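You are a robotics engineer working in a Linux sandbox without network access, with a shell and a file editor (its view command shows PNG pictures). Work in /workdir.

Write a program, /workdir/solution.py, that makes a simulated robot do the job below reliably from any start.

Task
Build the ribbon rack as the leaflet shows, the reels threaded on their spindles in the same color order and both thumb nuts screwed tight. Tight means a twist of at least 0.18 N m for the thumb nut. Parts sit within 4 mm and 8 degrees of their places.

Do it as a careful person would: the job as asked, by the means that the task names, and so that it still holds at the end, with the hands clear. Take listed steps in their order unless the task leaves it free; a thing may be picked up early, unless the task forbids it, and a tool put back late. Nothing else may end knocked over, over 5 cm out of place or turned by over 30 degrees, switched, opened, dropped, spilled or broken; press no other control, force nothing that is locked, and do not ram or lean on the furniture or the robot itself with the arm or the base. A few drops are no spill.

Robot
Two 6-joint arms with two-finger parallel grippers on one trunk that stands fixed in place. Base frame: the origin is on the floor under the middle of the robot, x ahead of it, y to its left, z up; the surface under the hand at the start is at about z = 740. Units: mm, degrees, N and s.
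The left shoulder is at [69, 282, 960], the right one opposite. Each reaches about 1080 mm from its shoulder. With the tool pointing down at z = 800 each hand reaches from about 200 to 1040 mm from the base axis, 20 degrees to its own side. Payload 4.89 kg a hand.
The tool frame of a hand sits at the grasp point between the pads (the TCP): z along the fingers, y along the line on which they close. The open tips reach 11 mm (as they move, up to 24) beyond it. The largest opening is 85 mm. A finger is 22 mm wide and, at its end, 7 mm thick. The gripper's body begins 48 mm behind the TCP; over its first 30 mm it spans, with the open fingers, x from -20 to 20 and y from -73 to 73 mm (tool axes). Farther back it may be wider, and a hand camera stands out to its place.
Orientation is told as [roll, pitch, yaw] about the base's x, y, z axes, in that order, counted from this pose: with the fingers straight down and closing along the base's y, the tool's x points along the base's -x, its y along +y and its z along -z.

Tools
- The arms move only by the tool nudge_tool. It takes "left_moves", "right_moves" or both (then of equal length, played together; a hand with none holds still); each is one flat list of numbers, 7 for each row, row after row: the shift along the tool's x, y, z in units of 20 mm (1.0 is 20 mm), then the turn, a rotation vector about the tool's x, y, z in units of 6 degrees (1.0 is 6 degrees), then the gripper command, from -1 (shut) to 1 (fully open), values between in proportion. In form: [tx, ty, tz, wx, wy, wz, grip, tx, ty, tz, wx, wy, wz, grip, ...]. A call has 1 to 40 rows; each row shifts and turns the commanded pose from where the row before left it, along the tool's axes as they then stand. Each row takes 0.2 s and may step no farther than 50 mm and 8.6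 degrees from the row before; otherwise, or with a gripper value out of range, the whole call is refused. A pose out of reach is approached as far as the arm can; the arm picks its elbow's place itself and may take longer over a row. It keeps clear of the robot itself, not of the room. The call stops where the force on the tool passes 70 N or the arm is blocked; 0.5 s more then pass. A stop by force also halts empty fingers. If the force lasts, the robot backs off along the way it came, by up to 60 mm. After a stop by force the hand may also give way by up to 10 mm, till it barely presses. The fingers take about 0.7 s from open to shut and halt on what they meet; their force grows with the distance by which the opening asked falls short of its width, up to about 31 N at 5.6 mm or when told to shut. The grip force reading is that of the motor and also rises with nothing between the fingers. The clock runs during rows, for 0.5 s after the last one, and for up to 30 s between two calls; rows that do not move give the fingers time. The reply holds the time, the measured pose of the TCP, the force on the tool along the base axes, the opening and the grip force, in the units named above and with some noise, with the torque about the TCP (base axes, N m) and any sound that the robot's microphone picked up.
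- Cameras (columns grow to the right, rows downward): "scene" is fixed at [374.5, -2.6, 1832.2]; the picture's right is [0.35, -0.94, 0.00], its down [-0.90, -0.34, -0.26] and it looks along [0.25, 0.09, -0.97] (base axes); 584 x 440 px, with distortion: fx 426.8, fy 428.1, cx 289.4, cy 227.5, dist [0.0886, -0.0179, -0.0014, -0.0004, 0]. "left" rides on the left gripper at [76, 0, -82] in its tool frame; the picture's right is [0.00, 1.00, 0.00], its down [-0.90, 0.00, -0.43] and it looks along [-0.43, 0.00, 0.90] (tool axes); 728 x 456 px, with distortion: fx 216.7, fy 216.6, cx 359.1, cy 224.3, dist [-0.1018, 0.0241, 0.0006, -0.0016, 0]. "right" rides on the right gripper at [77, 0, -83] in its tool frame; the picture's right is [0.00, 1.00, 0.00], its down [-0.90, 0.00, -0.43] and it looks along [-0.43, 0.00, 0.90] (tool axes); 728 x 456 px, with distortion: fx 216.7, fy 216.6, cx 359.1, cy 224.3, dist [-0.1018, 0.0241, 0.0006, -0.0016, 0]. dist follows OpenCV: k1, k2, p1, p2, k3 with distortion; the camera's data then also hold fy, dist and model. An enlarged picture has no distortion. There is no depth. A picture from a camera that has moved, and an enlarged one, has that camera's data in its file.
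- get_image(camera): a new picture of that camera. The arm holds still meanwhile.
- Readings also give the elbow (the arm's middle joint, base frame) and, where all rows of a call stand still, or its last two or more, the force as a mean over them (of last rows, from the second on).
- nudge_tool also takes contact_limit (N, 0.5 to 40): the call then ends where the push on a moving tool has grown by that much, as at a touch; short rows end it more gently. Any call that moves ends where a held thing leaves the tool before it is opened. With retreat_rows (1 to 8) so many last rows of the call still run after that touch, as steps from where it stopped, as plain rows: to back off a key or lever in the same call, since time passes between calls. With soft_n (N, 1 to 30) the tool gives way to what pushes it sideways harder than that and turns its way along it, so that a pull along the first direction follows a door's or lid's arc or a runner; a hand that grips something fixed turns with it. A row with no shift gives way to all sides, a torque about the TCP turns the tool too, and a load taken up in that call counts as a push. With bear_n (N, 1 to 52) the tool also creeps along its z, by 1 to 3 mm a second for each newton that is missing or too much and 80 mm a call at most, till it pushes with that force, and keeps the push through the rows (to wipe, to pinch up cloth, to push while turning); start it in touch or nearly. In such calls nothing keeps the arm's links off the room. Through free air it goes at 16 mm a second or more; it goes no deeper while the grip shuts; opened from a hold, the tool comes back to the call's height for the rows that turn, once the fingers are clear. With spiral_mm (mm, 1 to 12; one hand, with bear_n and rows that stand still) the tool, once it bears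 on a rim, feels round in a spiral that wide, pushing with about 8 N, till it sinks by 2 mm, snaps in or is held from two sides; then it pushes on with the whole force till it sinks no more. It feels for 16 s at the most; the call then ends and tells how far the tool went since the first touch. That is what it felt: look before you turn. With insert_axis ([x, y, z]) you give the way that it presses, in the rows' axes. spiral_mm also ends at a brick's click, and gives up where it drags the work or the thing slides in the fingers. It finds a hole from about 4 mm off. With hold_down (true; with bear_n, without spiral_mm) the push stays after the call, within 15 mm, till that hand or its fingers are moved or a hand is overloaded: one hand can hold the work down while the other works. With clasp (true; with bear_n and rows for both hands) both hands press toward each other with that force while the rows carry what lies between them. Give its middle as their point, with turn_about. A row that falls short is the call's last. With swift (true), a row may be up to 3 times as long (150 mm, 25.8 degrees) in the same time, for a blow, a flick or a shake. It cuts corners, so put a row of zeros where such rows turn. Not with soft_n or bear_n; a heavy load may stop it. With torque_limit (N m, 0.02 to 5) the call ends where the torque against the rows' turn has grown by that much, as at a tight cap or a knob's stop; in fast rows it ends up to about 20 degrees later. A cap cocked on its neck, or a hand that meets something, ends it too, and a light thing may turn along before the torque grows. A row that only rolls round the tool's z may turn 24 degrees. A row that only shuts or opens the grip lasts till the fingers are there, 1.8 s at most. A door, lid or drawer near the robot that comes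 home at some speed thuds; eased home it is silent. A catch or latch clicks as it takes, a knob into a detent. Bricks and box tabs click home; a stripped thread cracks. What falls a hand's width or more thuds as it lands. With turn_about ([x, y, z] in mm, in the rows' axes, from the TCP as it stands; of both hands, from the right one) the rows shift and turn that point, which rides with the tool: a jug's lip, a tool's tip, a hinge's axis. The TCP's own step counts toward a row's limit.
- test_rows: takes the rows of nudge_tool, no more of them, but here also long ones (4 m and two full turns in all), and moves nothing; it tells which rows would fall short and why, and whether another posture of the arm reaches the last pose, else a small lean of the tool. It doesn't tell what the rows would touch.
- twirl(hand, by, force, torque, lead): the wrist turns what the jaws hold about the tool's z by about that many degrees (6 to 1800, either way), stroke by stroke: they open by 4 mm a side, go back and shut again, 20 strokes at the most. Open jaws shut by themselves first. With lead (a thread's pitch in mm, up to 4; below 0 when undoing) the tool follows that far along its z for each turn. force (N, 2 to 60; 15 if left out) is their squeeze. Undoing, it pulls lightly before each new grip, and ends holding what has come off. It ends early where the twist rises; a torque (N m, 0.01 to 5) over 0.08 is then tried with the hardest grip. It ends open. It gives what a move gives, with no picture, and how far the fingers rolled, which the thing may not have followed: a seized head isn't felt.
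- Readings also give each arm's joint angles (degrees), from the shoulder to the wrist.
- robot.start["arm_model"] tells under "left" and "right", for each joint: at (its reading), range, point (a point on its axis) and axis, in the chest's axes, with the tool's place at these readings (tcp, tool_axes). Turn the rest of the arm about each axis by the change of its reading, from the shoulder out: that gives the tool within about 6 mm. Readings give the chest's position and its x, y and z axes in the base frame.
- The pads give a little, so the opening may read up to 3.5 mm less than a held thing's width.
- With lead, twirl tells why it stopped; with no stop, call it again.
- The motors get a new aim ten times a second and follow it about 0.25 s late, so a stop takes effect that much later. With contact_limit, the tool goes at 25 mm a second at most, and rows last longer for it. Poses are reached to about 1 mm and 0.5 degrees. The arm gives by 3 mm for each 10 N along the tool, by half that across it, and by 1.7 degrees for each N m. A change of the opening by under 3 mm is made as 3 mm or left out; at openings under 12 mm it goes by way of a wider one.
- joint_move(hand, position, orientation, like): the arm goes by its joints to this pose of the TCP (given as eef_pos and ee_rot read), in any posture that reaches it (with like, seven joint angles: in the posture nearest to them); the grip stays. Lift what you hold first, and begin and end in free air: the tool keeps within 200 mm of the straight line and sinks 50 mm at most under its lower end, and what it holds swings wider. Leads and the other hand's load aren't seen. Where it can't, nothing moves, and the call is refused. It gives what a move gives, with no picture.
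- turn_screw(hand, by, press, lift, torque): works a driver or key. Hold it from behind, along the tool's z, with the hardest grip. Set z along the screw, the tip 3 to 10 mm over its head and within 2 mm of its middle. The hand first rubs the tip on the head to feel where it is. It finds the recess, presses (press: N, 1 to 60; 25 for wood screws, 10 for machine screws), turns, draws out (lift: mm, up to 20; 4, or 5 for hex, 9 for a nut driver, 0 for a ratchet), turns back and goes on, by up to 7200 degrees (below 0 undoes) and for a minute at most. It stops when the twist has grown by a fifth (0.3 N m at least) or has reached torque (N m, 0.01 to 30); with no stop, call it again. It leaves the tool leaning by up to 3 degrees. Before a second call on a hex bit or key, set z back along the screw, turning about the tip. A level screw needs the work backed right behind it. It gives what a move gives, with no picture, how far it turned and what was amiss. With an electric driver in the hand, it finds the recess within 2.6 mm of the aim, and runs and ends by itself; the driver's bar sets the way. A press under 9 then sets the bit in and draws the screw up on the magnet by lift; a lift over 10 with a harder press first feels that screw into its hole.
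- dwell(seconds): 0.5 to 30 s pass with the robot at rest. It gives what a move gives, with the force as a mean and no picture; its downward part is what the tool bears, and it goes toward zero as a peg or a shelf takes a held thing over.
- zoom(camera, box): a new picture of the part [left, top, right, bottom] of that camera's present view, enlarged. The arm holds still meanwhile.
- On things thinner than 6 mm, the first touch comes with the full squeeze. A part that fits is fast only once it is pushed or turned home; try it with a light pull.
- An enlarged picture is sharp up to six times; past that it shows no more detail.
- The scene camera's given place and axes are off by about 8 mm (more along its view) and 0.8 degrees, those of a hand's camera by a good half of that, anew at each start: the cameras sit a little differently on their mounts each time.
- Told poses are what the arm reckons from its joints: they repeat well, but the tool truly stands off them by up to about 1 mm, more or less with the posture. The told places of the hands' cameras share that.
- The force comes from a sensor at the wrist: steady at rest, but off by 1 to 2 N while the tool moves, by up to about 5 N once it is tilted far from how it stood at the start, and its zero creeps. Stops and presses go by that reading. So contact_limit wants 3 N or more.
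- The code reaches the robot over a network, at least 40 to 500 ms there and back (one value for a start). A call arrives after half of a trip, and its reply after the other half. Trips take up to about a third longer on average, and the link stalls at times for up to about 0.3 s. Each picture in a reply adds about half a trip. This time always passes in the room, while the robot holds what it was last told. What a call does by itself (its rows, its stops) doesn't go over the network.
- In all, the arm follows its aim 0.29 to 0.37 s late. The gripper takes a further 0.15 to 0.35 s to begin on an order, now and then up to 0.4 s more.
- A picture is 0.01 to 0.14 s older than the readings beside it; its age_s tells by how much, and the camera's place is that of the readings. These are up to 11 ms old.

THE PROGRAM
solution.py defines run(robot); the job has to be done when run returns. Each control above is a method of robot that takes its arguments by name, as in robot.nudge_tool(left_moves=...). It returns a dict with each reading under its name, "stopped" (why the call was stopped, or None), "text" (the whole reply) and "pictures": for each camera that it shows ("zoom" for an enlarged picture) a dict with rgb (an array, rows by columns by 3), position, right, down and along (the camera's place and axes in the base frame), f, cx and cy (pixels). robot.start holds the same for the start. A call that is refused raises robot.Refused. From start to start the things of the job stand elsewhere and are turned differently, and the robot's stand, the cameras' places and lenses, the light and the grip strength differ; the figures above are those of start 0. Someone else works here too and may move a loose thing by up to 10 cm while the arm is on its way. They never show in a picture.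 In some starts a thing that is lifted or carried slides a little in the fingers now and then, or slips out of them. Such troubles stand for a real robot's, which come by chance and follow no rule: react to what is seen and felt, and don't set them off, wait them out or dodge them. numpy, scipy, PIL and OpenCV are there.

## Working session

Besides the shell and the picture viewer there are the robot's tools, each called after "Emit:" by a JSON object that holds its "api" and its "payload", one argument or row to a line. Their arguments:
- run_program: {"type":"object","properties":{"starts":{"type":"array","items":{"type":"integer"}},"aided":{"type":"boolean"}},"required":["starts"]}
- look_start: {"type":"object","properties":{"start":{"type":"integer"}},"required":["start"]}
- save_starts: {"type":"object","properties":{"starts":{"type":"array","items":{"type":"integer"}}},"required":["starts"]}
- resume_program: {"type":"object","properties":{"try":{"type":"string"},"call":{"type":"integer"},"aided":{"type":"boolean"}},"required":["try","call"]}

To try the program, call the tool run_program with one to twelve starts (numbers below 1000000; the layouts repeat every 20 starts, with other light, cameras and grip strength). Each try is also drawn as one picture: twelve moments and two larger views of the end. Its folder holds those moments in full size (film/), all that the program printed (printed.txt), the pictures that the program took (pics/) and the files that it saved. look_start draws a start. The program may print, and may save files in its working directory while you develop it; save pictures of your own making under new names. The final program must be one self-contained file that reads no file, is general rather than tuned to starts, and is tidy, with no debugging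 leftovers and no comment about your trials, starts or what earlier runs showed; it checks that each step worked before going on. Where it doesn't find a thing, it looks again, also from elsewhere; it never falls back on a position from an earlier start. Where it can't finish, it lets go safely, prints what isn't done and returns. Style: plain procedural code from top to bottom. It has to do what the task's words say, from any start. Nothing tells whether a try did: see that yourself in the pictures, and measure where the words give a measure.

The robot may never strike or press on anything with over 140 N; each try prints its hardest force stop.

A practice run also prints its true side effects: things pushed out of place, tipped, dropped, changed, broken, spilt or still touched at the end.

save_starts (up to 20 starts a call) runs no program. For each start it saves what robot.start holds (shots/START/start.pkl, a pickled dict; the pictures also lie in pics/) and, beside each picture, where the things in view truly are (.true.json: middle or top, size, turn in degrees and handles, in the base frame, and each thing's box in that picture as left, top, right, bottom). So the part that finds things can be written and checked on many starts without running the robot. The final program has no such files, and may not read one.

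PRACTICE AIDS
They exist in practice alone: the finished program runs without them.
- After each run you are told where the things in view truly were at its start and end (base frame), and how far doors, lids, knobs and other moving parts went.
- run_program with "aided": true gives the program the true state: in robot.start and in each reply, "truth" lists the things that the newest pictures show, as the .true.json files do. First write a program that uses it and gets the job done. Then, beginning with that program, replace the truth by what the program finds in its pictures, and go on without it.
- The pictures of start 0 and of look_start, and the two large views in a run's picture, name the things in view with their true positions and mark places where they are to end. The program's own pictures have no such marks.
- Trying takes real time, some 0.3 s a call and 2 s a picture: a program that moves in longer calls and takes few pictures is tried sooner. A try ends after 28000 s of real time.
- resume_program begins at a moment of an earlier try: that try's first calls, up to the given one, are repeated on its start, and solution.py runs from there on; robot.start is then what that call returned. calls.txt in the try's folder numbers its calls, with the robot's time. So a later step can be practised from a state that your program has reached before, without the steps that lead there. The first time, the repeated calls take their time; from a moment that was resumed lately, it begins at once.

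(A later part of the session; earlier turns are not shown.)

```bash
cd /workdir && cp final2.py solution.py && wc -l src/*.py && cat dev.py && cat build.sh && cat /tmp/exp.py
```

```text
    10 src/00_head.py
    59 src/10_geometry.py
   124 src/20_shapes.py
    76 src/25_design.py
   196 src/30_vision.py
    71 src/35_search.py
   233 src/40_motion.py
   459 src/50_survey.py
   266 src/60_handling.py
   352 src/70_steps.py
    64 src/90_run.py
   153 src/dbg.py
    12 src/x_gather.py
    47 src/x_lib.py
  2122 total
import glob,pickle,numpy as np,cv2
src=''.join(open(f).read() for f in sorted(glob.glob('/workdir/src/[0-8]*.py')))
exec(compile(src,'src','exec'))
np.set_printoptions(precision=2,suppress=True,linewidth=170)
def tool_of(r,h):
    T=np.eye(4); T[:3,:3]=Rotation.from_euler('xyz',r[h+'_ee_rot'],degrees=True).as_matrix()@np.diag([-1.,1,-1]); T[:3,3]=r[h+'_eef_pos']; return T
def told(pic):
    T=np.eye(4); T[:3,:3]=np.stack([pic['right'],pic['down'],pic['along']],1); u,_,v=np.linalg.svd(T[:3,:3]); T[:3,:3]=u@v; T[:3,3]=pic['position']; return T
def mkview(pic,r=None,h=None,corr=np.eye(4)):
    v=dict(image=cv2.GaussianBlur(pic['rgb'].astype(np.float32),(0,0),0.7),pose=told(pic)@corr,f=pic['f'],fy=pic.get('fy',pic['f']),cx=pic['cx'],cy=pic['cy'],dist=pic.get('dist',np.zeros(5)),blockers=[],rgb=pic['rgb'])
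    if h: v['tool']=tool_of(r,h); v['blockers']=[(gripper_shape(r[h+'_finger_gap']),v['tool'])]; v['hand']=h
    return v
def load(f,corr=np.eye(4)):
    d=pickle.load(open(f,'rb')); return mkview(d['pic'],d['r'],d['hand'],corr)
def draw(view,items,sc=1,blockers=()):
    im=cv2.resize(np.clip(view['image'],0,255).astype(np.uint8)[:,:,::-1],None,fx=sc,fy=sc,interpolation=cv2.INTER_CUBIC).copy()
    for shape,pose in items:
        e=find_edges(view,shape,pose,1.0,blockers)
        if e is None: continue
        ok=np.abs(nearest(edge_errors(e,view,pose)))<np.maximum(0.5,0.8/e['scale'])
        for p,o in zip(e['pixels'],ok): cv2.circle(im,tuple(int(x) for x in ((p+.5)*sc-.5)*16),14,(0,255,0) if o else (0,0,255),-1,cv2.LINE_AA,4)
    return im
def tile(ims,cols,f='v/m.png',sc=1):
    if sc!=1: ims=[cv2.resize(i,None,fx=sc,fy=sc,interpolation=cv2.INTER_AREA) for i in ims]
    h=max(i.shape[0] for i in ims);w=max(i.shape[1] for i in ims); rows=(len(ims)+cols-1)//cols
    M=np.zeros((rows*h,cols*w,3),np.uint8)
    for k,i in enumerate(ims): M[k//cols*h:k//cols*h+i.shape[0],k%cols*w:k%cols*w+i.shape[1]]=i
    cv2.imwrite(f,M)
def unproj(view,uv,z=None,x=None,y=None):
    d=view['pose'][:3,:3]@[(uv[0]-view['cx'])/view['f'],(uv[1]-view['cy'])/view['f'],1]; o=view['pose'][:3,3]
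    k,val=(2,z) if z is not None else (0,x) if x is not None else (1,y)
    return o+d*(val-o[k])/d[k]
def six(q): return frame(q[:3],q[3:6])
C11={'left':six([1.46,2.13,-0.08,-0.42,-0.12,0]),'right':six([2.19,-3.34,-9.05,0.14,0.02,0.31])}
def ortho(view,origin,u,v,w,h,res=0.15,grid=10):
    a=(np.arange(int(w/res))*res-w/2); b=(np.arange(int(h/res))*res-h/2)
    P=np.array(origin,float)+a[None,:,None]*np.array(u)+b[:,None,None]*np.array(v)
    im=np.clip(sample(view,project(view,P)),0,255).astype(np.uint8)[:,:,::-1].copy()
    for x in np.arange(-200,200,grid):
        i=int(round((x+w/2)/res)); j=int(round((x+h/2)/res))
        if 0<=i<im.shape[1]: im[::4,i]=(0,255,0); cv2.putText(im,str(x),(i+1,10),0,0.35,(0,0,255),1)
        if 0<=j<im.shape[0]: im[j,::4]=(0,255,0); cv2.putText(im,str(x),(0,j-1),0,0.35,(0,0,255),1)
    return im
def rundir(n,s=None): return sorted(glob.glob(f'/workdir/runs/{n:03d}_*'+('' if s is None else f'start{s}')))[0]
_meta={}
def meta(d):
    if d not in _meta: _meta[d]=pickle.load(open(d+'/meta.pkl','rb'))
    return _meta[d]
def getview(d,n):
    vs=[x for x in meta(d) if x[0]=='view' and x[1]>0]; k=[x[1] for x in vs].index(n); m=vs[k]; v=dict(m[2])
    fs=[f for f in sorted(glob.glob(f'{d}/pics/*.png'),key=lambda f:int(f.split('/')[-1].split('_')[0])) if not f.split('/')[-1].startswith('000')]
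    f=fs[k+len(fs)-len(vs)]
    v['image']=cv2.GaussianBlur(cv2.imread(f)[:,:,::-1].astype(np.float32),(0,0),0.7); v['blockers']=[(gripper_shape(m[3]),v['tool'])]; v['gap']=m[3]; v['n']=n
    return v
def label(im,t): cv2.putText(im,str(t),(4,20),0,0.7,(0,0,255),2); return im
def showviews(d,ns,cols=3,sc=0.7,fits=True):
    ims=[]
    for n in ns:
        dd,n=(n if isinstance(n,tuple) else (d,n))
        v=getview(dd,n); last={}
        for x in meta(dd):
            if fits and x[0]=='fit' and n in x[1]: last[x[2]]=max(last.get(x[2],(0,)),(x[5],pieces(x[2],x[4],x[7] if len(x)>7 else {})),key=lambda t:t[0])
        ims.append(label(draw(v,[p for l in last.values() if l[0] for p in l[1]]),n))
    tile(ims,cols,sc=sc)
def fitdims(builder,p0,views,pose,free6=(),reach=1.5,it=4):
    """fit shape dims p (and pose dofs) to views"""
    p=np.r_[p0,np.zeros(len(free6))].astype(float); n=len(p0)
    def P(p):
        s=np.zeros(6); s[list(free6)]=p[n:]; return pose@six(s)
    def cost(p,w):
        t=0;c=0
        for v in views:
            e=find_edges(v,builder(*p[:n]),P(p),reach)
            if e is None: continue
            er=nearest(edge_errors(e,v,P(p))); t+=np.exp(-(er/w)**2).sum(); c+=len(er)
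        return -t/c
    from scipy.optimize import minimize
    for w in (0.7,0.35):
        r=minimize(cost,p,args=(w,),method='Nelder-Mead',options=dict(initial_simplex=np.vstack([p,p+0.4*np.eye(len(p))]),xatol=0.02,fatol=1e-3,maxfev=500)); p=r.x
    return p,-r.fun,P(p)
#!/bin/bash
# build.sh ["extra python line"]: development build with debug wrappers, e.g. "RESUME=('runs/x',3);STOP=4"
cd /workdir; cat src/[0-8]*.py src/90_run.py src/dbg.py > solution.py; echo "$1" >> solution.py; python3 -m py_compile solution.py
MAXSET=5
def prepare():
    base = spot_base()
    world["fence"] = base[1, 3] - ELBOW_ROOM
    hand='right'
    park(OTHER[hand])
    world["base"] = base = calibrate(hand, base)
    world["mat"] = base[2, 3] - 22
    for spot,away,pitch in (((330,-150,60),480,-28),((330,-330,60),430,-25),((330,0,60),480,-28)):
        travel(hand, viewpoint(hand, base[:3,3]+spot, away, 0, pitch), world["mat"] + 240)
        v=take_picture(hand); log('VIEW',v['n'],P6(base))
STOP=1
```

```bash
cd /workdir && cat src/00_head.py src/10_geometry.py src/20_shapes.py src/25_design.py
```

```text
"""Builds the ribbon rack of the leaflet: sides, two loaded spindles, keeper strips, thumb nuts, guide hoop.

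Lengths are in mm, angles in degrees, forces in N; poses are 4x4 matrices in the robot's base frame.
"""
from itertools import product

import cv2
import numpy as np
from scipy.optimize import least_squares, linear_sum_assignment
from scipy.spatial.transform import Rotation


# ---------------------------------------------------------------- geometry

def frame(position=(0, 0, 0), turn=(0, 0, 0)):
    """A 4x4 pose from a position and a rotation vector in degrees."""
    T = np.eye(4)
    T[:3, :3] = cv2.Rodrigues(np.radians(np.array(turn, float)))[0]
    T[:3, 3] = position
    return T


def shift(x=0.0, y=0.0, z=0.0):
    return frame((x, y, z))


def spin(x=0.0, y=0.0, z=0.0):
    return frame(turn=(x, y, z))


def about(point, turn):
    """A turn about this point."""
    return frame(point, turn) @ frame(-np.asarray(point))


def inverse(T):
    return np.linalg.inv(T)


def apply(T, points):
    return np.asarray(points, float) @ T[:3, :3].T + T[:3, 3]


def turn_of(T):
    """The rotation vector of a pose, in degrees."""
    return np.degrees(Rotation.from_matrix(T[:3, :3]).as_rotvec())


def yaw_of(T):
    return np.degrees(np.arctan2(T[1, 0], T[0, 0]))


def unit(v):
    return v / np.maximum(np.linalg.norm(v, axis=-1, keepdims=True), 1e-9)


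def distance(A, B):
    return np.linalg.norm(A[:3, 3] - B[:3, 3])


def turned_onto(a, b):
    """The least rotation that takes direction a to direction b."""
    axis = np.cross(a, b)
    return frame(turn=unit(axis) * np.degrees(np.arctan2(np.linalg.norm(axis), np.dot(a, b))))


def hand_pose(position, yaw=0.0, pitch=0.0):
    """A tool pose that points down; a positive pitch leans its tip toward its camera's side."""
    return frame(position, (0, 0, yaw)) @ spin(y=pitch + 180)


# ---------------------------------------------------------------- the shapes of the kit's parts

def make_shape(boxes=(), rods=(), lines=(), rings=(), wires=(), spacing=2.0, round_about=None):
    """Solids (boxes: two corners; rods: axis, centre, radius, half length) and the edges that show on them
    (lines: two ends; rings: axis, centre, radius; wires, which show their flanks: two ends, radius)."""
    rods = [(axis, np.array(centre, float), radius, half) for axis, centre, radius, half in rods]
    flanked = [(centre - half * np.eye(3)[axis], centre + half * np.eye(3)[axis], radius)
               for axis, centre, radius, half in rods]
    return {"boxes": [(np.minimum(a, b).astype(float), np.maximum(a, b).astype(float)) for a, b in boxes],
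            "rods": rods, "wires": flanked + list(wires),
            "lines": [(np.array(a, float), np.array(b, float)) for a, b in lines],
            "rings": [(axis, np.array(centre, float), radius) for axis, centre, radius in rings],
            "spacing": spacing, "free": np.array([True] * 3 + [axis != round_about for axis in range(3)])}


def rectangle(x0, x1, y0, y1, z):
    corners = [(x0, y0, z), (x1, y0, z), (x1, y1, z), (x0, y1, z)]
    return list(zip(corners, corners[1:] + corners[:1]))


def uprights(x0, x1, y0, y1, z0, z1):
    return [((x, y, z0), (x, y, z1)) for x in (x0, x1) for y in (y0, y1)]


def gripper_shape(gap):
    """The gripper at this opening, in its tool frame."""
    half, tip = gap / 2, tip_depth(gap)
    boxes = [((-20, -40, -80), (20, 40, -48)), ((-40, -45, -240), (40, 45, -78))]
    for s in (-1, 1):
        boxes += [((-11, s * half, tip - 38), (11, s * (half + 7.5), tip - 1)),
                  ((-13, s * (half + 3), tip - 48), (13, s * (half + 16), tip - 22)),
                  ((-14, s * (half + 3), tip - 62), (14, s * (half + 30), tip - 38))]
        for k in np.linspace(0, 1, 4):
            y, z = 13 + k * (half - 5), -50 + k * (tip + 3)
            boxes.append(((-19.5, s * (y - 4), z - 10), (19.5, s * (y + 7), z + 7)))
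    return make_shape(boxes)


def gripper_points(gap):
    """Points throughout the gripper and its camera."""
    camera = ((55, -24, -115), (102, 24, -68))
    points = [(x, s * (gap / 2 + y), tip_depth(gap)) for x in (-5, 0, 5) for y in (0, 7.5) for s in (-1, 1)]
    for box in gripper_shape(gap)["boxes"] + [camera]:
        points += product(*(np.linspace(low, high, min(int((high - low) / 8) + 2, 6)) for low, high in zip(*box)))
    return np.array(points)


def tip_depth(gap):
    """How far the fingertips reach beyond the TCP at this opening."""
    return -32.6 + np.sqrt(57.2 ** 2 - (gap / 2 - 5.4) ** 2)


def side_shape():
    """A slotted side, chamfered at its slots; the origin is on its top, under the stud."""
    boxes = [((-57.8, -7.9, -72), (57.8, 7.9, -24))]
    lines = rectangle(-57.8, 57.8, -7.9, 7.9, -72) + uprights(-57.8, 57.8, -7.9, 7.9, -72, 0)
    for x0, x1 in ((-57.8, -41.3), (-30.6, 30.6), (41.3, 57.8)):
        top0, top1 = x0 + 2 * (x0 > -50), x1 - 2 * (x1 < 50)
        boxes += [((x0, -7.9, -25), (x1, 7.9, -2)), ((top0, -7.9, -3), (top1, 7.9, 0))]
        lines += rectangle(top0, top1, -7.9, 7.9, 0)
    for x0, x1 in ((-41.3, -30.6), (30.6, 41.3)):
        lines += rectangle(x0, x1, -7.9, 7.9, -2)[1::2] + uprights(x0, x1, -7.9, 7.9, -24, -2)
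    return make_shape(boxes, [(2, (0, 0, 9), 2.9, 9)], lines)


def stud_shape():
    """What shows of a side's stud above the keeper strip, in the side's frame."""
    return make_shape(rods=[(2, (0, 0, 13.5), 2.9, 4)], rings=[(2, (0, 0, 18), 2.5)], spacing=0.7, round_about=2)


def keeper_shape():
    """A keeper strip with its two feet; the origin is on its top, in the hole."""
    boxes = [((-57.9, -7.9, -9), (57.9, 7.9, 0))]
    lines = rectangle(-57.9, 57.9, -7.9, 7.9, 0) + rectangle(-57.9, 57.9, -7.9, 7.9, -9)
    lines += uprights(-57.9, 57.9, -7.9, 7.9, -9, 0)
    for x0, x1 in ((-40.5, -31.5), (31.5, 40.5)):
        boxes.append(((x0, -7, -15.5), (x1, 7, -8)))
        lines += rectangle(x0, x1, -7, 7, -15.5) + uprights(x0, x1, -7, 7, -15.5, -9)
    return make_shape(boxes, lines=lines, rings=[(2, (0, 0, 0), 3.6), (2, (0, 0, -9), 3.6)])


def spindle_shape():
    """A spindle along x, with its collar in the middle and its tapered ends."""
    rods = [(0, (0, 0, 0), 4.5, 81), (0, (0, 0, 0), 8.9, 13)]
    rings = [(0, (s * x, 0, 0), radius) for s in (-1, 1) for x, radius in ((13, 8.9), (86, 2.9))]
    return make_shape(rods=rods, rings=rings, round_about=0)


def hoop_shape():
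    """The guide hoop; the origin is in the middle of its bar, which runs along x."""
    angles = np.radians([0, 30, 60, 90])
    bend = np.stack([40 + 8 * np.sin(angles), 0 * angles, 8 * np.cos(angles) - 8], 1)
    wires = [(a * (s, 1, 1), b * (s, 1, 1), 3) for a, b in zip(bend, bend[1:]) for s in (-1, 1)]
    rods = [(0, (0, 0, 0), 3, 40), (2, (-48, 0, -29), 3, 21), (2, (48, 0, -29), 3, 21)]
    return make_shape(rods=rods, wires=wires, spacing=1.5)


def reel_shape():
    """A reel; the origin is in the middle of one face."""
    rings = [(2, (0, 0, z), radius) for z in (0, -22) for radius in (6, 15, 25, 28)]
    return make_shape(rods=[(2, (0, 0, -11), 27.2, 11)], rings=rings, spacing=3.0, round_about=2)


def nut_shape():
    """A thumb nut; the origin is in the middle of its top, and its boss is underneath."""
    rings = [(2, (0, 0, z), radius) for z, radius in ((0, 3.8), (0, 12.6), (-9.4, 13), (-13.8, 7), (-14, 3.8))]
    return make_shape(rods=[(2, (0, 0, -5), 12.9, 4.5), (2, (0, 0, -7), 6.9, 6.8)], rings=rings, spacing=1.2,
                      round_about=2)


def base_shape():
    """The base; the origin is in the middle of its top, and the hoop's holes lie toward -x."""
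    lines = rectangle(-87.5, 87.5, -98, 98, 0)
    for s in (-1, 1):
        lines += rectangle(-45.1, 72.1, s * 60.5, s * 77.5, 0)
    return make_shape([((-87.5, -98, -22), (87.5, 98, 0))], lines=lines,
                      rings=[(2, (-72.5, s * 48, 0), 3.6) for s in (-1, 1)], spacing=2.0)


SHAPES = {"base": base_shape(), "side": side_shape(), "spindle": spindle_shape(), "reel": reel_shape(),
          "keeper": keeper_shape(), "nut": nut_shape(), "hoop": hoop_shape(),
          "stud": stud_shape()}

# The leaflet: the colours on each spindle from left to right.
COLOUR_ORDER = {"back": ("blue", "purple", "pink", "black"), "front": ("red", "orange", "yellow", "green")}

# Each ribbon's red, green and blue as shares of its reel's white.
RIBBONS = {"blue": (0.28, 0.48, 0.88), "purple": (0.51, 0.34, 0.77), "pink": (0.98, 0.64, 0.82),
           "black": (0.22, 0.22, 0.23), "red": (0.82, 0.26, 0.29), "orange": (0.96, 0.58, 0.23),
           "yellow": (0.98, 0.88, 0.29), "green": (0.31, 0.66, 0.39)}

# Places in the base's frame, and in a side's frame.
SIDE_PLACES = {"left": shift(13.5, 69, 54), "right": shift(13.5, -69, 54)}
SPINDLE_PLACES = {"back": frame((49.5, 0, 34.5), (0, 0, 90)), "front": frame((-22.5, 0, 34.5), (0, 0, 90))}
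HOOP_PLACE = frame((-72.5, 0, 32), (0, 0, 90))
KEEPER_PLACE = shift(z=9)
NUT_PLACE = shift(z=23)
RACK_HEIGHT = 58

# The turn from a spindle's frame to that of a reel before its -x end.
OUTWARD = spin(y=-90)

# The turns after which a long part and a round one look the same.
EITHER_WAY = [np.eye(4), spin(z=180)]
ANY_WAY = [spin(z=yaw) for yaw in range(0, 360, 15)]

# How a part is gripped, by the turn about its x that the hand comes from (0: from its top):
# its width, the opening that goes round it, and where the fingertips go.
GRIPS = {"side": {0: (16, 30, (0, 0, -32)), -90: (72, 83, (48, -6, -36))},
         "keeper": {0: (16, 25, (0, 0, -8)), -90: (15.5, 26, (39, -6, -7.7)), 180: (16, 26, (26, 0, -1.5))},
         "hoop": {0: (6, 20, (0, 0, -8)), -90: (6, 20, (31, -2.5, 0))},
         "nut": {0: (26, 35, (0, 0, -9)), -90: (26, 35, (0, -5, -4.7)), 180: (26, 35, (0, 0, -1.5))},
         "reel": {0: (56, 67, (0, 0, -16)), -90: (56, 67, (0, -9, -11))},
         "spindle": {0: (18, 30, (0, 0, -12))}}

# Where else along a long part the fingers can hold it.
SPARE_SPOTS = {"side": (-48, -20, 20, 48), "keeper": range(-48, 49, 16), "hoop": range(-30, 31, 15),
               "spindle": (-45, -27, 0, 27, 45)}

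# How a part may rest, the usual way first: its attitude, the height over the mat at which its outline is
# sought, the band of heights that this outline spans, and the turns to try.
ALL_ROUND, HALF_ROUND, COARSELY = range(0, 360, 4), range(0, 180, 4), range(0, 360, 30)
STANCES = {
    "reel": [(np.eye(4), 22, 1.5, [0]), (shift(y=-11) @ spin(x=90), 28, 30, range(0, 180, 8)),
             (spin(x=28), 32, 20, COARSELY)],
    "nut": [(np.eye(4), 14, 1.5, [0]), (shift(z=-9.4) @ spin(x=180), 9.4, 1.5, [0]),
            (shift(y=-7) @ spin(x=90), 13, 15, range(0, 360, 12)), (spin(x=35), 12, 20, COARSELY)],
    "side": [(np.eye(4), 72, 1.5, HALF_ROUND), (shift(0, -36, -8) @ spin(x=90), 16, 1.5, ALL_ROUND)],
    "spindle": [(np.eye(4), 17, 1.5, range(0, 180, 2)), (np.eye(4), 9, 1.5, range(0, 180, 2))],
    "hoop": [(np.eye(4), 50, 1.5, range(0, 180, 3)), (shift(y=-25) @ spin(x=90), 3, 1.5, ALL_ROUND)],
    "keeper": [(np.eye(4), 15.5, 1.5, HALF_ROUND), (shift(0, -8, -8) @ spin(x=90), 16, 1.5, ALL_ROUND),
               (shift(z=-9) @ spin(x=180), 9, 1.5, HALF_ROUND)],
}

# How unsure the shifts and turns of a resting part are, if it is level, if it leans and if it leans steeply.
LEVEL, LEANING, STEEP = (3, 3, 0.4, 0.3, 0.3, 2), (3, 3, 4, 6, 5, 2), (6, 6, 9, 20, 20, 6)

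# The holders that the sides, the spindles and the hoop come in, in these parts' frames.
HOLDERS = {"side": make_shape([((-42, -15, -72), (42, 15, -59))]),
           "spindle": make_shape([((s * 49, -14, -17), (s * 61, 14, 3)) for s in (-1, 1)]),
           "hoop": make_shape([((-63, -11, -50), (63, 11, -33))])}

# The twist (N m) to which the thumb nuts are screwed down, and how many setbacks in a row end the job.
TIGHTENING = 0.25
PATIENCE = 10

# How far apart the two arms may reckon one and the same place.
ARMS_APART = 1.5

# The rough height of the mat on the table; it is measured once the base is found.
MAT_HEIGHT = 748.0

# How far to the right of the base's middle a forearm may go without nearing the wall.
ELBOW_ROOM = 570

# Where to look for parts, from the base's middle: at first with each hand, and then for a part that is missing.
FIRST_SPOTS = {"right": [(-90, 0), (-90, -200), (-90, -400), (110, -310)], "left": [(-90, 200), (-90, 380)]}
SEARCH_SPOTS = [(x, y) for x in (-90, -200, 110) for y in (-400, -200, 0, 200, 400)] + [(0, 520)]
```

```bash
cd /workdir && cat src/30_vision.py src/35_search.py
```

```text
# ---------------------------------------------------------------- fitting shapes to pictures

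# The brightness from which a picture's colours and edges are lost in glare.
WASHED_OUT = 222


def project(view, points):
    """Pixels of base-frame points."""
    p = apply(inverse(view["pose"]), points)
    xy = p[..., :2] / np.maximum(p[..., 2:], 1.0)
    x, y = np.clip(xy[..., 0], -3, 3), np.clip(xy[..., 1], -3, 3)
    k1, k2, p1, p2 = view["dist"][:4]
    r2 = x * x + y * y
    radial = 1 + k1 * r2 + k2 * r2 * r2
    u = x * radial + 2 * p1 * x * y + p2 * (r2 + 2 * x * x)
    v = y * radial + p1 * (r2 + 2 * y * y) + 2 * p2 * x * y
    return np.stack([view["cx"] + view["f"] * u, view["cy"] + view["fy"] * v], -1)


def in_picture(view, pixels, margin):
    height, width = view["image"].shape[:2]
    return np.all((pixels >= margin) & (pixels < np.array([width, height]) - 1 - margin), axis=-1)


def sample(view, pixels):
    """Colours at an array (rows, columns, 2) of pixels."""
    return cv2.remap(view["image"], pixels.astype(np.float32), None, cv2.INTER_LINEAR,
                     borderMode=cv2.BORDER_REPLICATE)


def hidden(shape, points, eye, grow):
    """Which of the points the shape, grown by so much, hides from the eye (all in the shape's frame)."""
    ray = eye - points
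    ray[np.abs(ray) < 1e-6] = 1e-6
    result = np.zeros(len(points), bool)
    for low, high in shape["boxes"]:
        a, b = (low - grow - points) / ray, (high + grow - points) / ray
        result |= np.maximum(np.minimum(a, b).max(1), 0) < np.minimum(np.maximum(a, b).min(1), 1)
    for axis, centre, radius, half in shape["rods"]:
        across = np.arange(3) != axis
        p, d = (points - centre)[:, across], ray[:, across]
        dd, pd = (d * d).sum(1), (p * d).sum(1)
        root = np.sqrt(np.maximum(pd * pd - dd * ((p * p).sum(1) - (radius + grow) ** 2), 0))
        a, b = [(centre[axis] + s * (half + grow) - points[:, axis]) / ray[:, axis] for s in (-1, 1)]
        enter = np.max([(-pd - root) / dd, np.minimum(a, b), np.zeros(len(p))], axis=0)
        leave = np.min([(-pd + root) / dd, np.maximum(a, b), np.ones(len(p))], axis=0)
        result |= enter < leave
    return result


def outline(shape, eye, spacing):
    """Points and directions along the edges that the shape shows to the eye, in the shape's frame."""
    lines = list(shape["lines"])
    for a, b, radius in shape["wires"]:
        along = unit(b - a)
        toward = eye - a - along * (along @ (eye - a))
        cosine = radius / max(np.linalg.norm(toward), 1.05 * radius)
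        for side in (-1, 1):
            flank = radius * (cosine * unit(toward) + side * np.sqrt(1 - cosine ** 2) * np.cross(along, unit(toward)))
            lines.append((a + flank, b + flank))
    points, directions = [], []
    for a, b in lines:
        count = max(2, int(3 * np.linalg.norm(b - a) ** 0.6 / spacing))
        points.append(a + np.outer((np.arange(count) + 1) / (count + 1), b - a))
        directions.append(np.tile(unit(b - a), (count, 1)))
    for axis, centre, radius in shape["rings"]:
        angle = np.linspace(0, 2 * np.pi, max(16, int(2 * np.pi * radius / spacing)), endpoint=False)
        u, v = np.eye(3)[(axis + 1) % 3], np.eye(3)[(axis + 2) % 3]
        points.append(centre + radius * (np.outer(np.cos(angle), u) + np.outer(np.sin(angle), v)))
        directions.append(np.outer(-np.sin(angle), u) + np.outer(np.cos(angle), v))
    points, directions = np.vstack(points), np.vstack(directions)
    seen = ~hidden(shape, points, eye, -0.15)
    return points[seen], directions[seen]


def behind(view, points, blockers, grow):
    """Which base-frame points the camera's own gripper or the blockers (shape, pose) hide."""
    result = np.zeros(len(points), bool)
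    for shape, pose in list(blockers) + view["blockers"]:
        back = inverse(pose)
        result |= hidden(shape, apply(back, points), apply(back, view["pose"][:3, 3]), grow)
    return result


def find_edges(view, shape, pose, reach, blockers=()):
    """For points on the shape's outline, the strongest picture edges within reach (mm) across it."""
    eye = apply(inverse(pose), view["pose"][:3, 3])
    points, directions = outline(shape, eye, shape["spacing"])
    pixels = project(view, apply(pose, points))
    tangent = project(view, apply(pose, points + 0.1 * directions)) - pixels
    scale = view["f"] / np.maximum(apply(inverse(view["pose"]) @ pose, points)[:, 2], 1.0)
    usable = in_picture(view, pixels, 3) & (np.linalg.norm(tangent, axis=1) > 0.025 * scale) & (scale < 40)
    usable &= ~behind(view, apply(pose, points), blockers, 0.8)
    if not usable.any():
        return None
    points, pixels, tangent, scale = points[usable], pixels[usable], unit(tangent[usable]), scale[usable]
    normal = tangent[:, ::-1] * [1, -1]
    span = np.ceil(reach * np.median(scale)) + 2
    steps = np.arange(-span, span + 0.1, 0.5)
    across = pixels[:, None] + steps[:, None] * normal[:, None]
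    profile = sum(sample(view, across + k * tangent[:, None]) for k in (-1.2, 0, 1.2)) / 3
    slope = np.linalg.norm(profile[:, 2:] - profile[:, :-2], axis=2)
    slope /= 0.4 + profile[:, 1:-1].max(2) / 160
    before, middle, after = slope[:, :-2], slope[:, 1:-1], slope[:, 2:]
    peak = np.where((middle > before) & (middle >= after) & (middle > 3.5), middle, 0)
    offset = steps[2:-2] + 0.25 * (after - before) / np.maximum(2 * middle - before - after, 1e-6)
    best = np.argsort(-peak, axis=1)[:, :4]
    peak, offset = np.take_along_axis(peak, best, 1), np.take_along_axis(offset, best, 1)
    offset[peak <= 0.2 * peak[:, :1]] = 1e4
    return {"points": points, "pixels": pixels, "normal": normal, "offset": offset, "scale": scale,
            "washed out": profile[:, np.abs(steps) <= 1].min(axis=(1, 2)) > WASHED_OUT}


def edge_errors(edges, view, pose):
    """How far (mm) each outline point lies from each of its picture edges."""
    moved = ((project(view, apply(pose, edges["points"])) - edges["pixels"]) * edges["normal"]).sum(1)
    return (moved[:, None] - edges["offset"]) / edges["scale"][:, None]


def nearest(errors):
    return np.take_along_axis(errors, np.abs(errors).argmin(1)[:, None], 1)[:, 0]


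def solve(arrange, spread, reach, blockers=()):
    """Finds the numbers q for which shapes fit their views best; arrange(q) lists (view, shape, pose).

    spread tells how far from zero each number is expected. Returns q and, for each entry of the list,
    which of its outline points lie on picture edges; several views may disagree a little."""
    q = np.zeros(len(spread))
    finest = 0.75 if len({id(view) for view, _, _ in arrange(q)}) > 1 else 0.5
    for stage in (reach, max(reach / 2, 2 * finest), 2 * finest):
        scene = arrange(q)
        found = [find_edges(view, shape, pose, stage,
                            [*blockers, *(other[1:] for other in scene if other[0] is view and other[2] is not pose)])
                 for view, shape, pose in scene]
        if sum(len(edges["points"]) for edges in found if edges) < 20:
            return q, [np.zeros(1)] * len(scene)

        def errors_at(numbers):
            return np.vstack([edge_errors(edges, view, pose)
                              for edges, (view, _, pose) in zip(found, arrange(numbers)) if edges])

        errors = errors_at(q)
        slopes = np.stack([(errors_at(q + step) - errors)[:, 0] / 0.01 for step in 0.01 * np.eye(len(q))], 1)
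        step = np.zeros(len(q))
        if stage == reach:
            step = best_jump(errors, slopes, np.array(spread), reach)
        for width in np.geomspace(max(stage / 2, finest), max(stage / 5, finest), 6):
            error = nearest(errors + (slopes @ step)[:, None])
            weight = np.maximum(1 - (error / width) ** 2, 0) ** 2 / width ** 2
            prior = 1 / np.square(spread)
            step -= np.linalg.solve(slopes.T @ (weight[:, None] * slopes) + np.diag(prior),
                                    slopes.T @ (weight * error) + prior * (q + step))
        q = q + step
    return q, [agreement(edges, view, pose, finest) if edges else np.zeros(0)
               for edges, (view, _, pose) in zip(found, arrange(q))]


def agreement(edges, view, pose, tolerance):
    """For each outline point, 1 if it lies on a picture edge, else 0; part of 1 where glare hides any edge."""
    on_edge = np.abs(nearest(edge_errors(edges, view, pose))) < np.maximum(tolerance, 0.8 / edges["scale"])
    return np.maximum(on_edge, 0.7 * edges["washed out"])


def best_jump(errors, slopes, spread, reach):
    """A coarse search for the step that brings the most outline points onto picture edges."""
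    random = np.random.default_rng(0)
    some = random.permutation(len(errors))[:200]
    errors, slopes = errors[some], slopes[some]
    size = np.minimum(spread, 0.5 * reach / np.maximum(np.abs(slopes).max(0), 1e-6))
    best = np.zeros((1, len(spread)))
    for narrow in (1.0, 0.5, 0.25):
        trials = np.vstack([best, np.repeat(best, 400 // len(best), 0)])
        trials[len(best):] += narrow * size * random.normal(size=trials[len(best):].shape)
        miss = np.abs(errors + (trials @ slopes.T)[:, :, None]).min(2)
        score = np.exp(-(miss / (0.25 * reach * narrow)) ** 2).mean(1) - 0.003 * ((trials / spread) ** 2).sum(1)
        best = trials[np.argsort(-score)[:8]]
    return best[0]


def fit(views, shape, pose, spread, reach=4.0, blockers=()):
    """Refines a pose; spread: how unsure its shifts (mm) and turns (degrees) are, along the shape's axes.

    Returns the pose and the share of the outline that fits."""
    free = np.flatnonzero(spread * shape["free"])

    def moved(q):
        six = np.zeros(6)
        six[free] = q
        return pose @ frame(six[:3], six[3:])

    q, hits = solve(lambda q: [(view, shape, moved(q)) for view in views], np.array(spread, float)[free],
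                    reach, blockers)
    return moved(q), np.concatenate(hits).mean()


# ---------------------------------------------------------------- searching a picture for a shape

# The size of a cell in a picture that is laid flat.
GRID = 1.25


def tint(view, colour):
    """How much redder than green, and greener than blue, a colour is than the mat."""
    return -np.diff(np.log(colour + 5) - world["mat colour"][view["hand"]], axis=-1)


def plan_view(view, height, centre, size, brass):
    """The picture laid flat at this height; returns its edges (weaker off brass, if asked) and its corner's place."""
    count = 4 * int(size / GRID / 2)
    corner = np.array([centre[0] - count * GRID / 2, centre[1] - count * GRID / 2, height])
    rows, columns = np.mgrid[:count, :count]
    points = corner + GRID * np.stack([columns, rows, 0 * rows], -1)
    pixels = project(view, points)
    coarse = points[::4, ::4].reshape(-1, 3)
    clear = ~behind(view, coarse, (), 3.0) & (apply(inverse(view["pose"]), coarse)[:, 2] > 20)
    clear = np.kron(clear.reshape(count // 4, -1), np.ones((4, 4))) * in_picture(view, pixels, 2)
    colours = sample(view, pixels)
    if brass:
        clear *= np.clip(5 * cv2.dilate(tint(view, colours)[..., 1], np.ones((5, 5))) - 1.6, 0.55, 1)
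    flat = np.log(colours + 25)
    slope = cv2.Sobel(flat, -1, 1, 0, scale=1 / 8) + 1j * cv2.Sobel(flat, -1, 0, 1, scale=1 / 8)
    doubled = (slope ** 2).sum(2)
    edges = doubled / (np.abs(doubled) + 0.035 ** 2) * clear
    return [part.astype(np.float32) for part in (edges.real, edges.imag)], corner


def search(view, shape, stance, height, centre, size, yaws, band=1.5):
    """The best places (score, pose) for the shape as the stance turns it, by its edges within a band at this height."""
    edges, corner = plan_view(view, height, centre, size, shape is SHAPES["hoop"])
    eye = view["pose"][:3, 3] - (*centre[:2], height) if band > 2 else np.array([0.01, 0.02, 3000])
    scores = []
    for yaw in yaws:
        pose = spin(z=yaw) @ stance
        points, directions = outline(shape, apply(inverse(pose), eye), 1.0)
        points, ahead = apply(pose, points), apply(pose, points + directions)
        near = np.abs(points[:, 2]) < band
        points, ahead = ((eye + (p - eye) * eye[2] / (eye[2] - p[:, 2:])) @ [1, 1j, 0]
                         for p in (points[near], ahead[near]))
        level = np.abs(ahead - points) > 0.5
        cells, directions = np.rint(points[level] / GRID), (ahead - points)[level]
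        half = int(np.abs(cells).max()) + 1
        stencil = np.zeros((2 * half + 1, 2 * half + 1), complex)
        np.add.at(stencil, (cells.imag.astype(int) + half, cells.real.astype(int) + half),
                  -(directions / np.abs(directions)) ** 2 / len(cells))
        scores.append(sum(cv2.filter2D(field, -1, part.astype(np.float32), borderType=cv2.BORDER_CONSTANT)
                          for field, part in zip(edges, (stencil.real, stencil.imag))))
    best, which = np.max(scores, 0), np.argmax(scores, 0)
    rows, columns = np.nonzero((best == cv2.dilate(best, np.ones((17, 17)))) & (best > 0.25))
    order = np.argsort(-best[rows, columns])[:80]
    return [(best[r, c], frame(corner + GRID * np.array([c, r, 0]), (0, 0, yaws[which[r, c]])) @ stance)
            for r, c in zip(rows[order], columns[order])]


def colour_at(view, pose, points):
    """The median colour at these points of a thing, or None if they are out of sight."""
    points = apply(pose, points)
    pixels = project(view, points)
    seen = in_picture(view, pixels, 1) & ~behind(view, points, (), 1.0)
    return np.median(sample(view, pixels[seen][None])[0], 0) if seen.any() else None


def circle(radius, z=0.0):
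    angle = np.linspace(0, 2 * np.pi, 36, endpoint=False)
    return np.stack([radius * np.cos(angle), radius * np.sin(angle), z + 0 * angle], 1)
```

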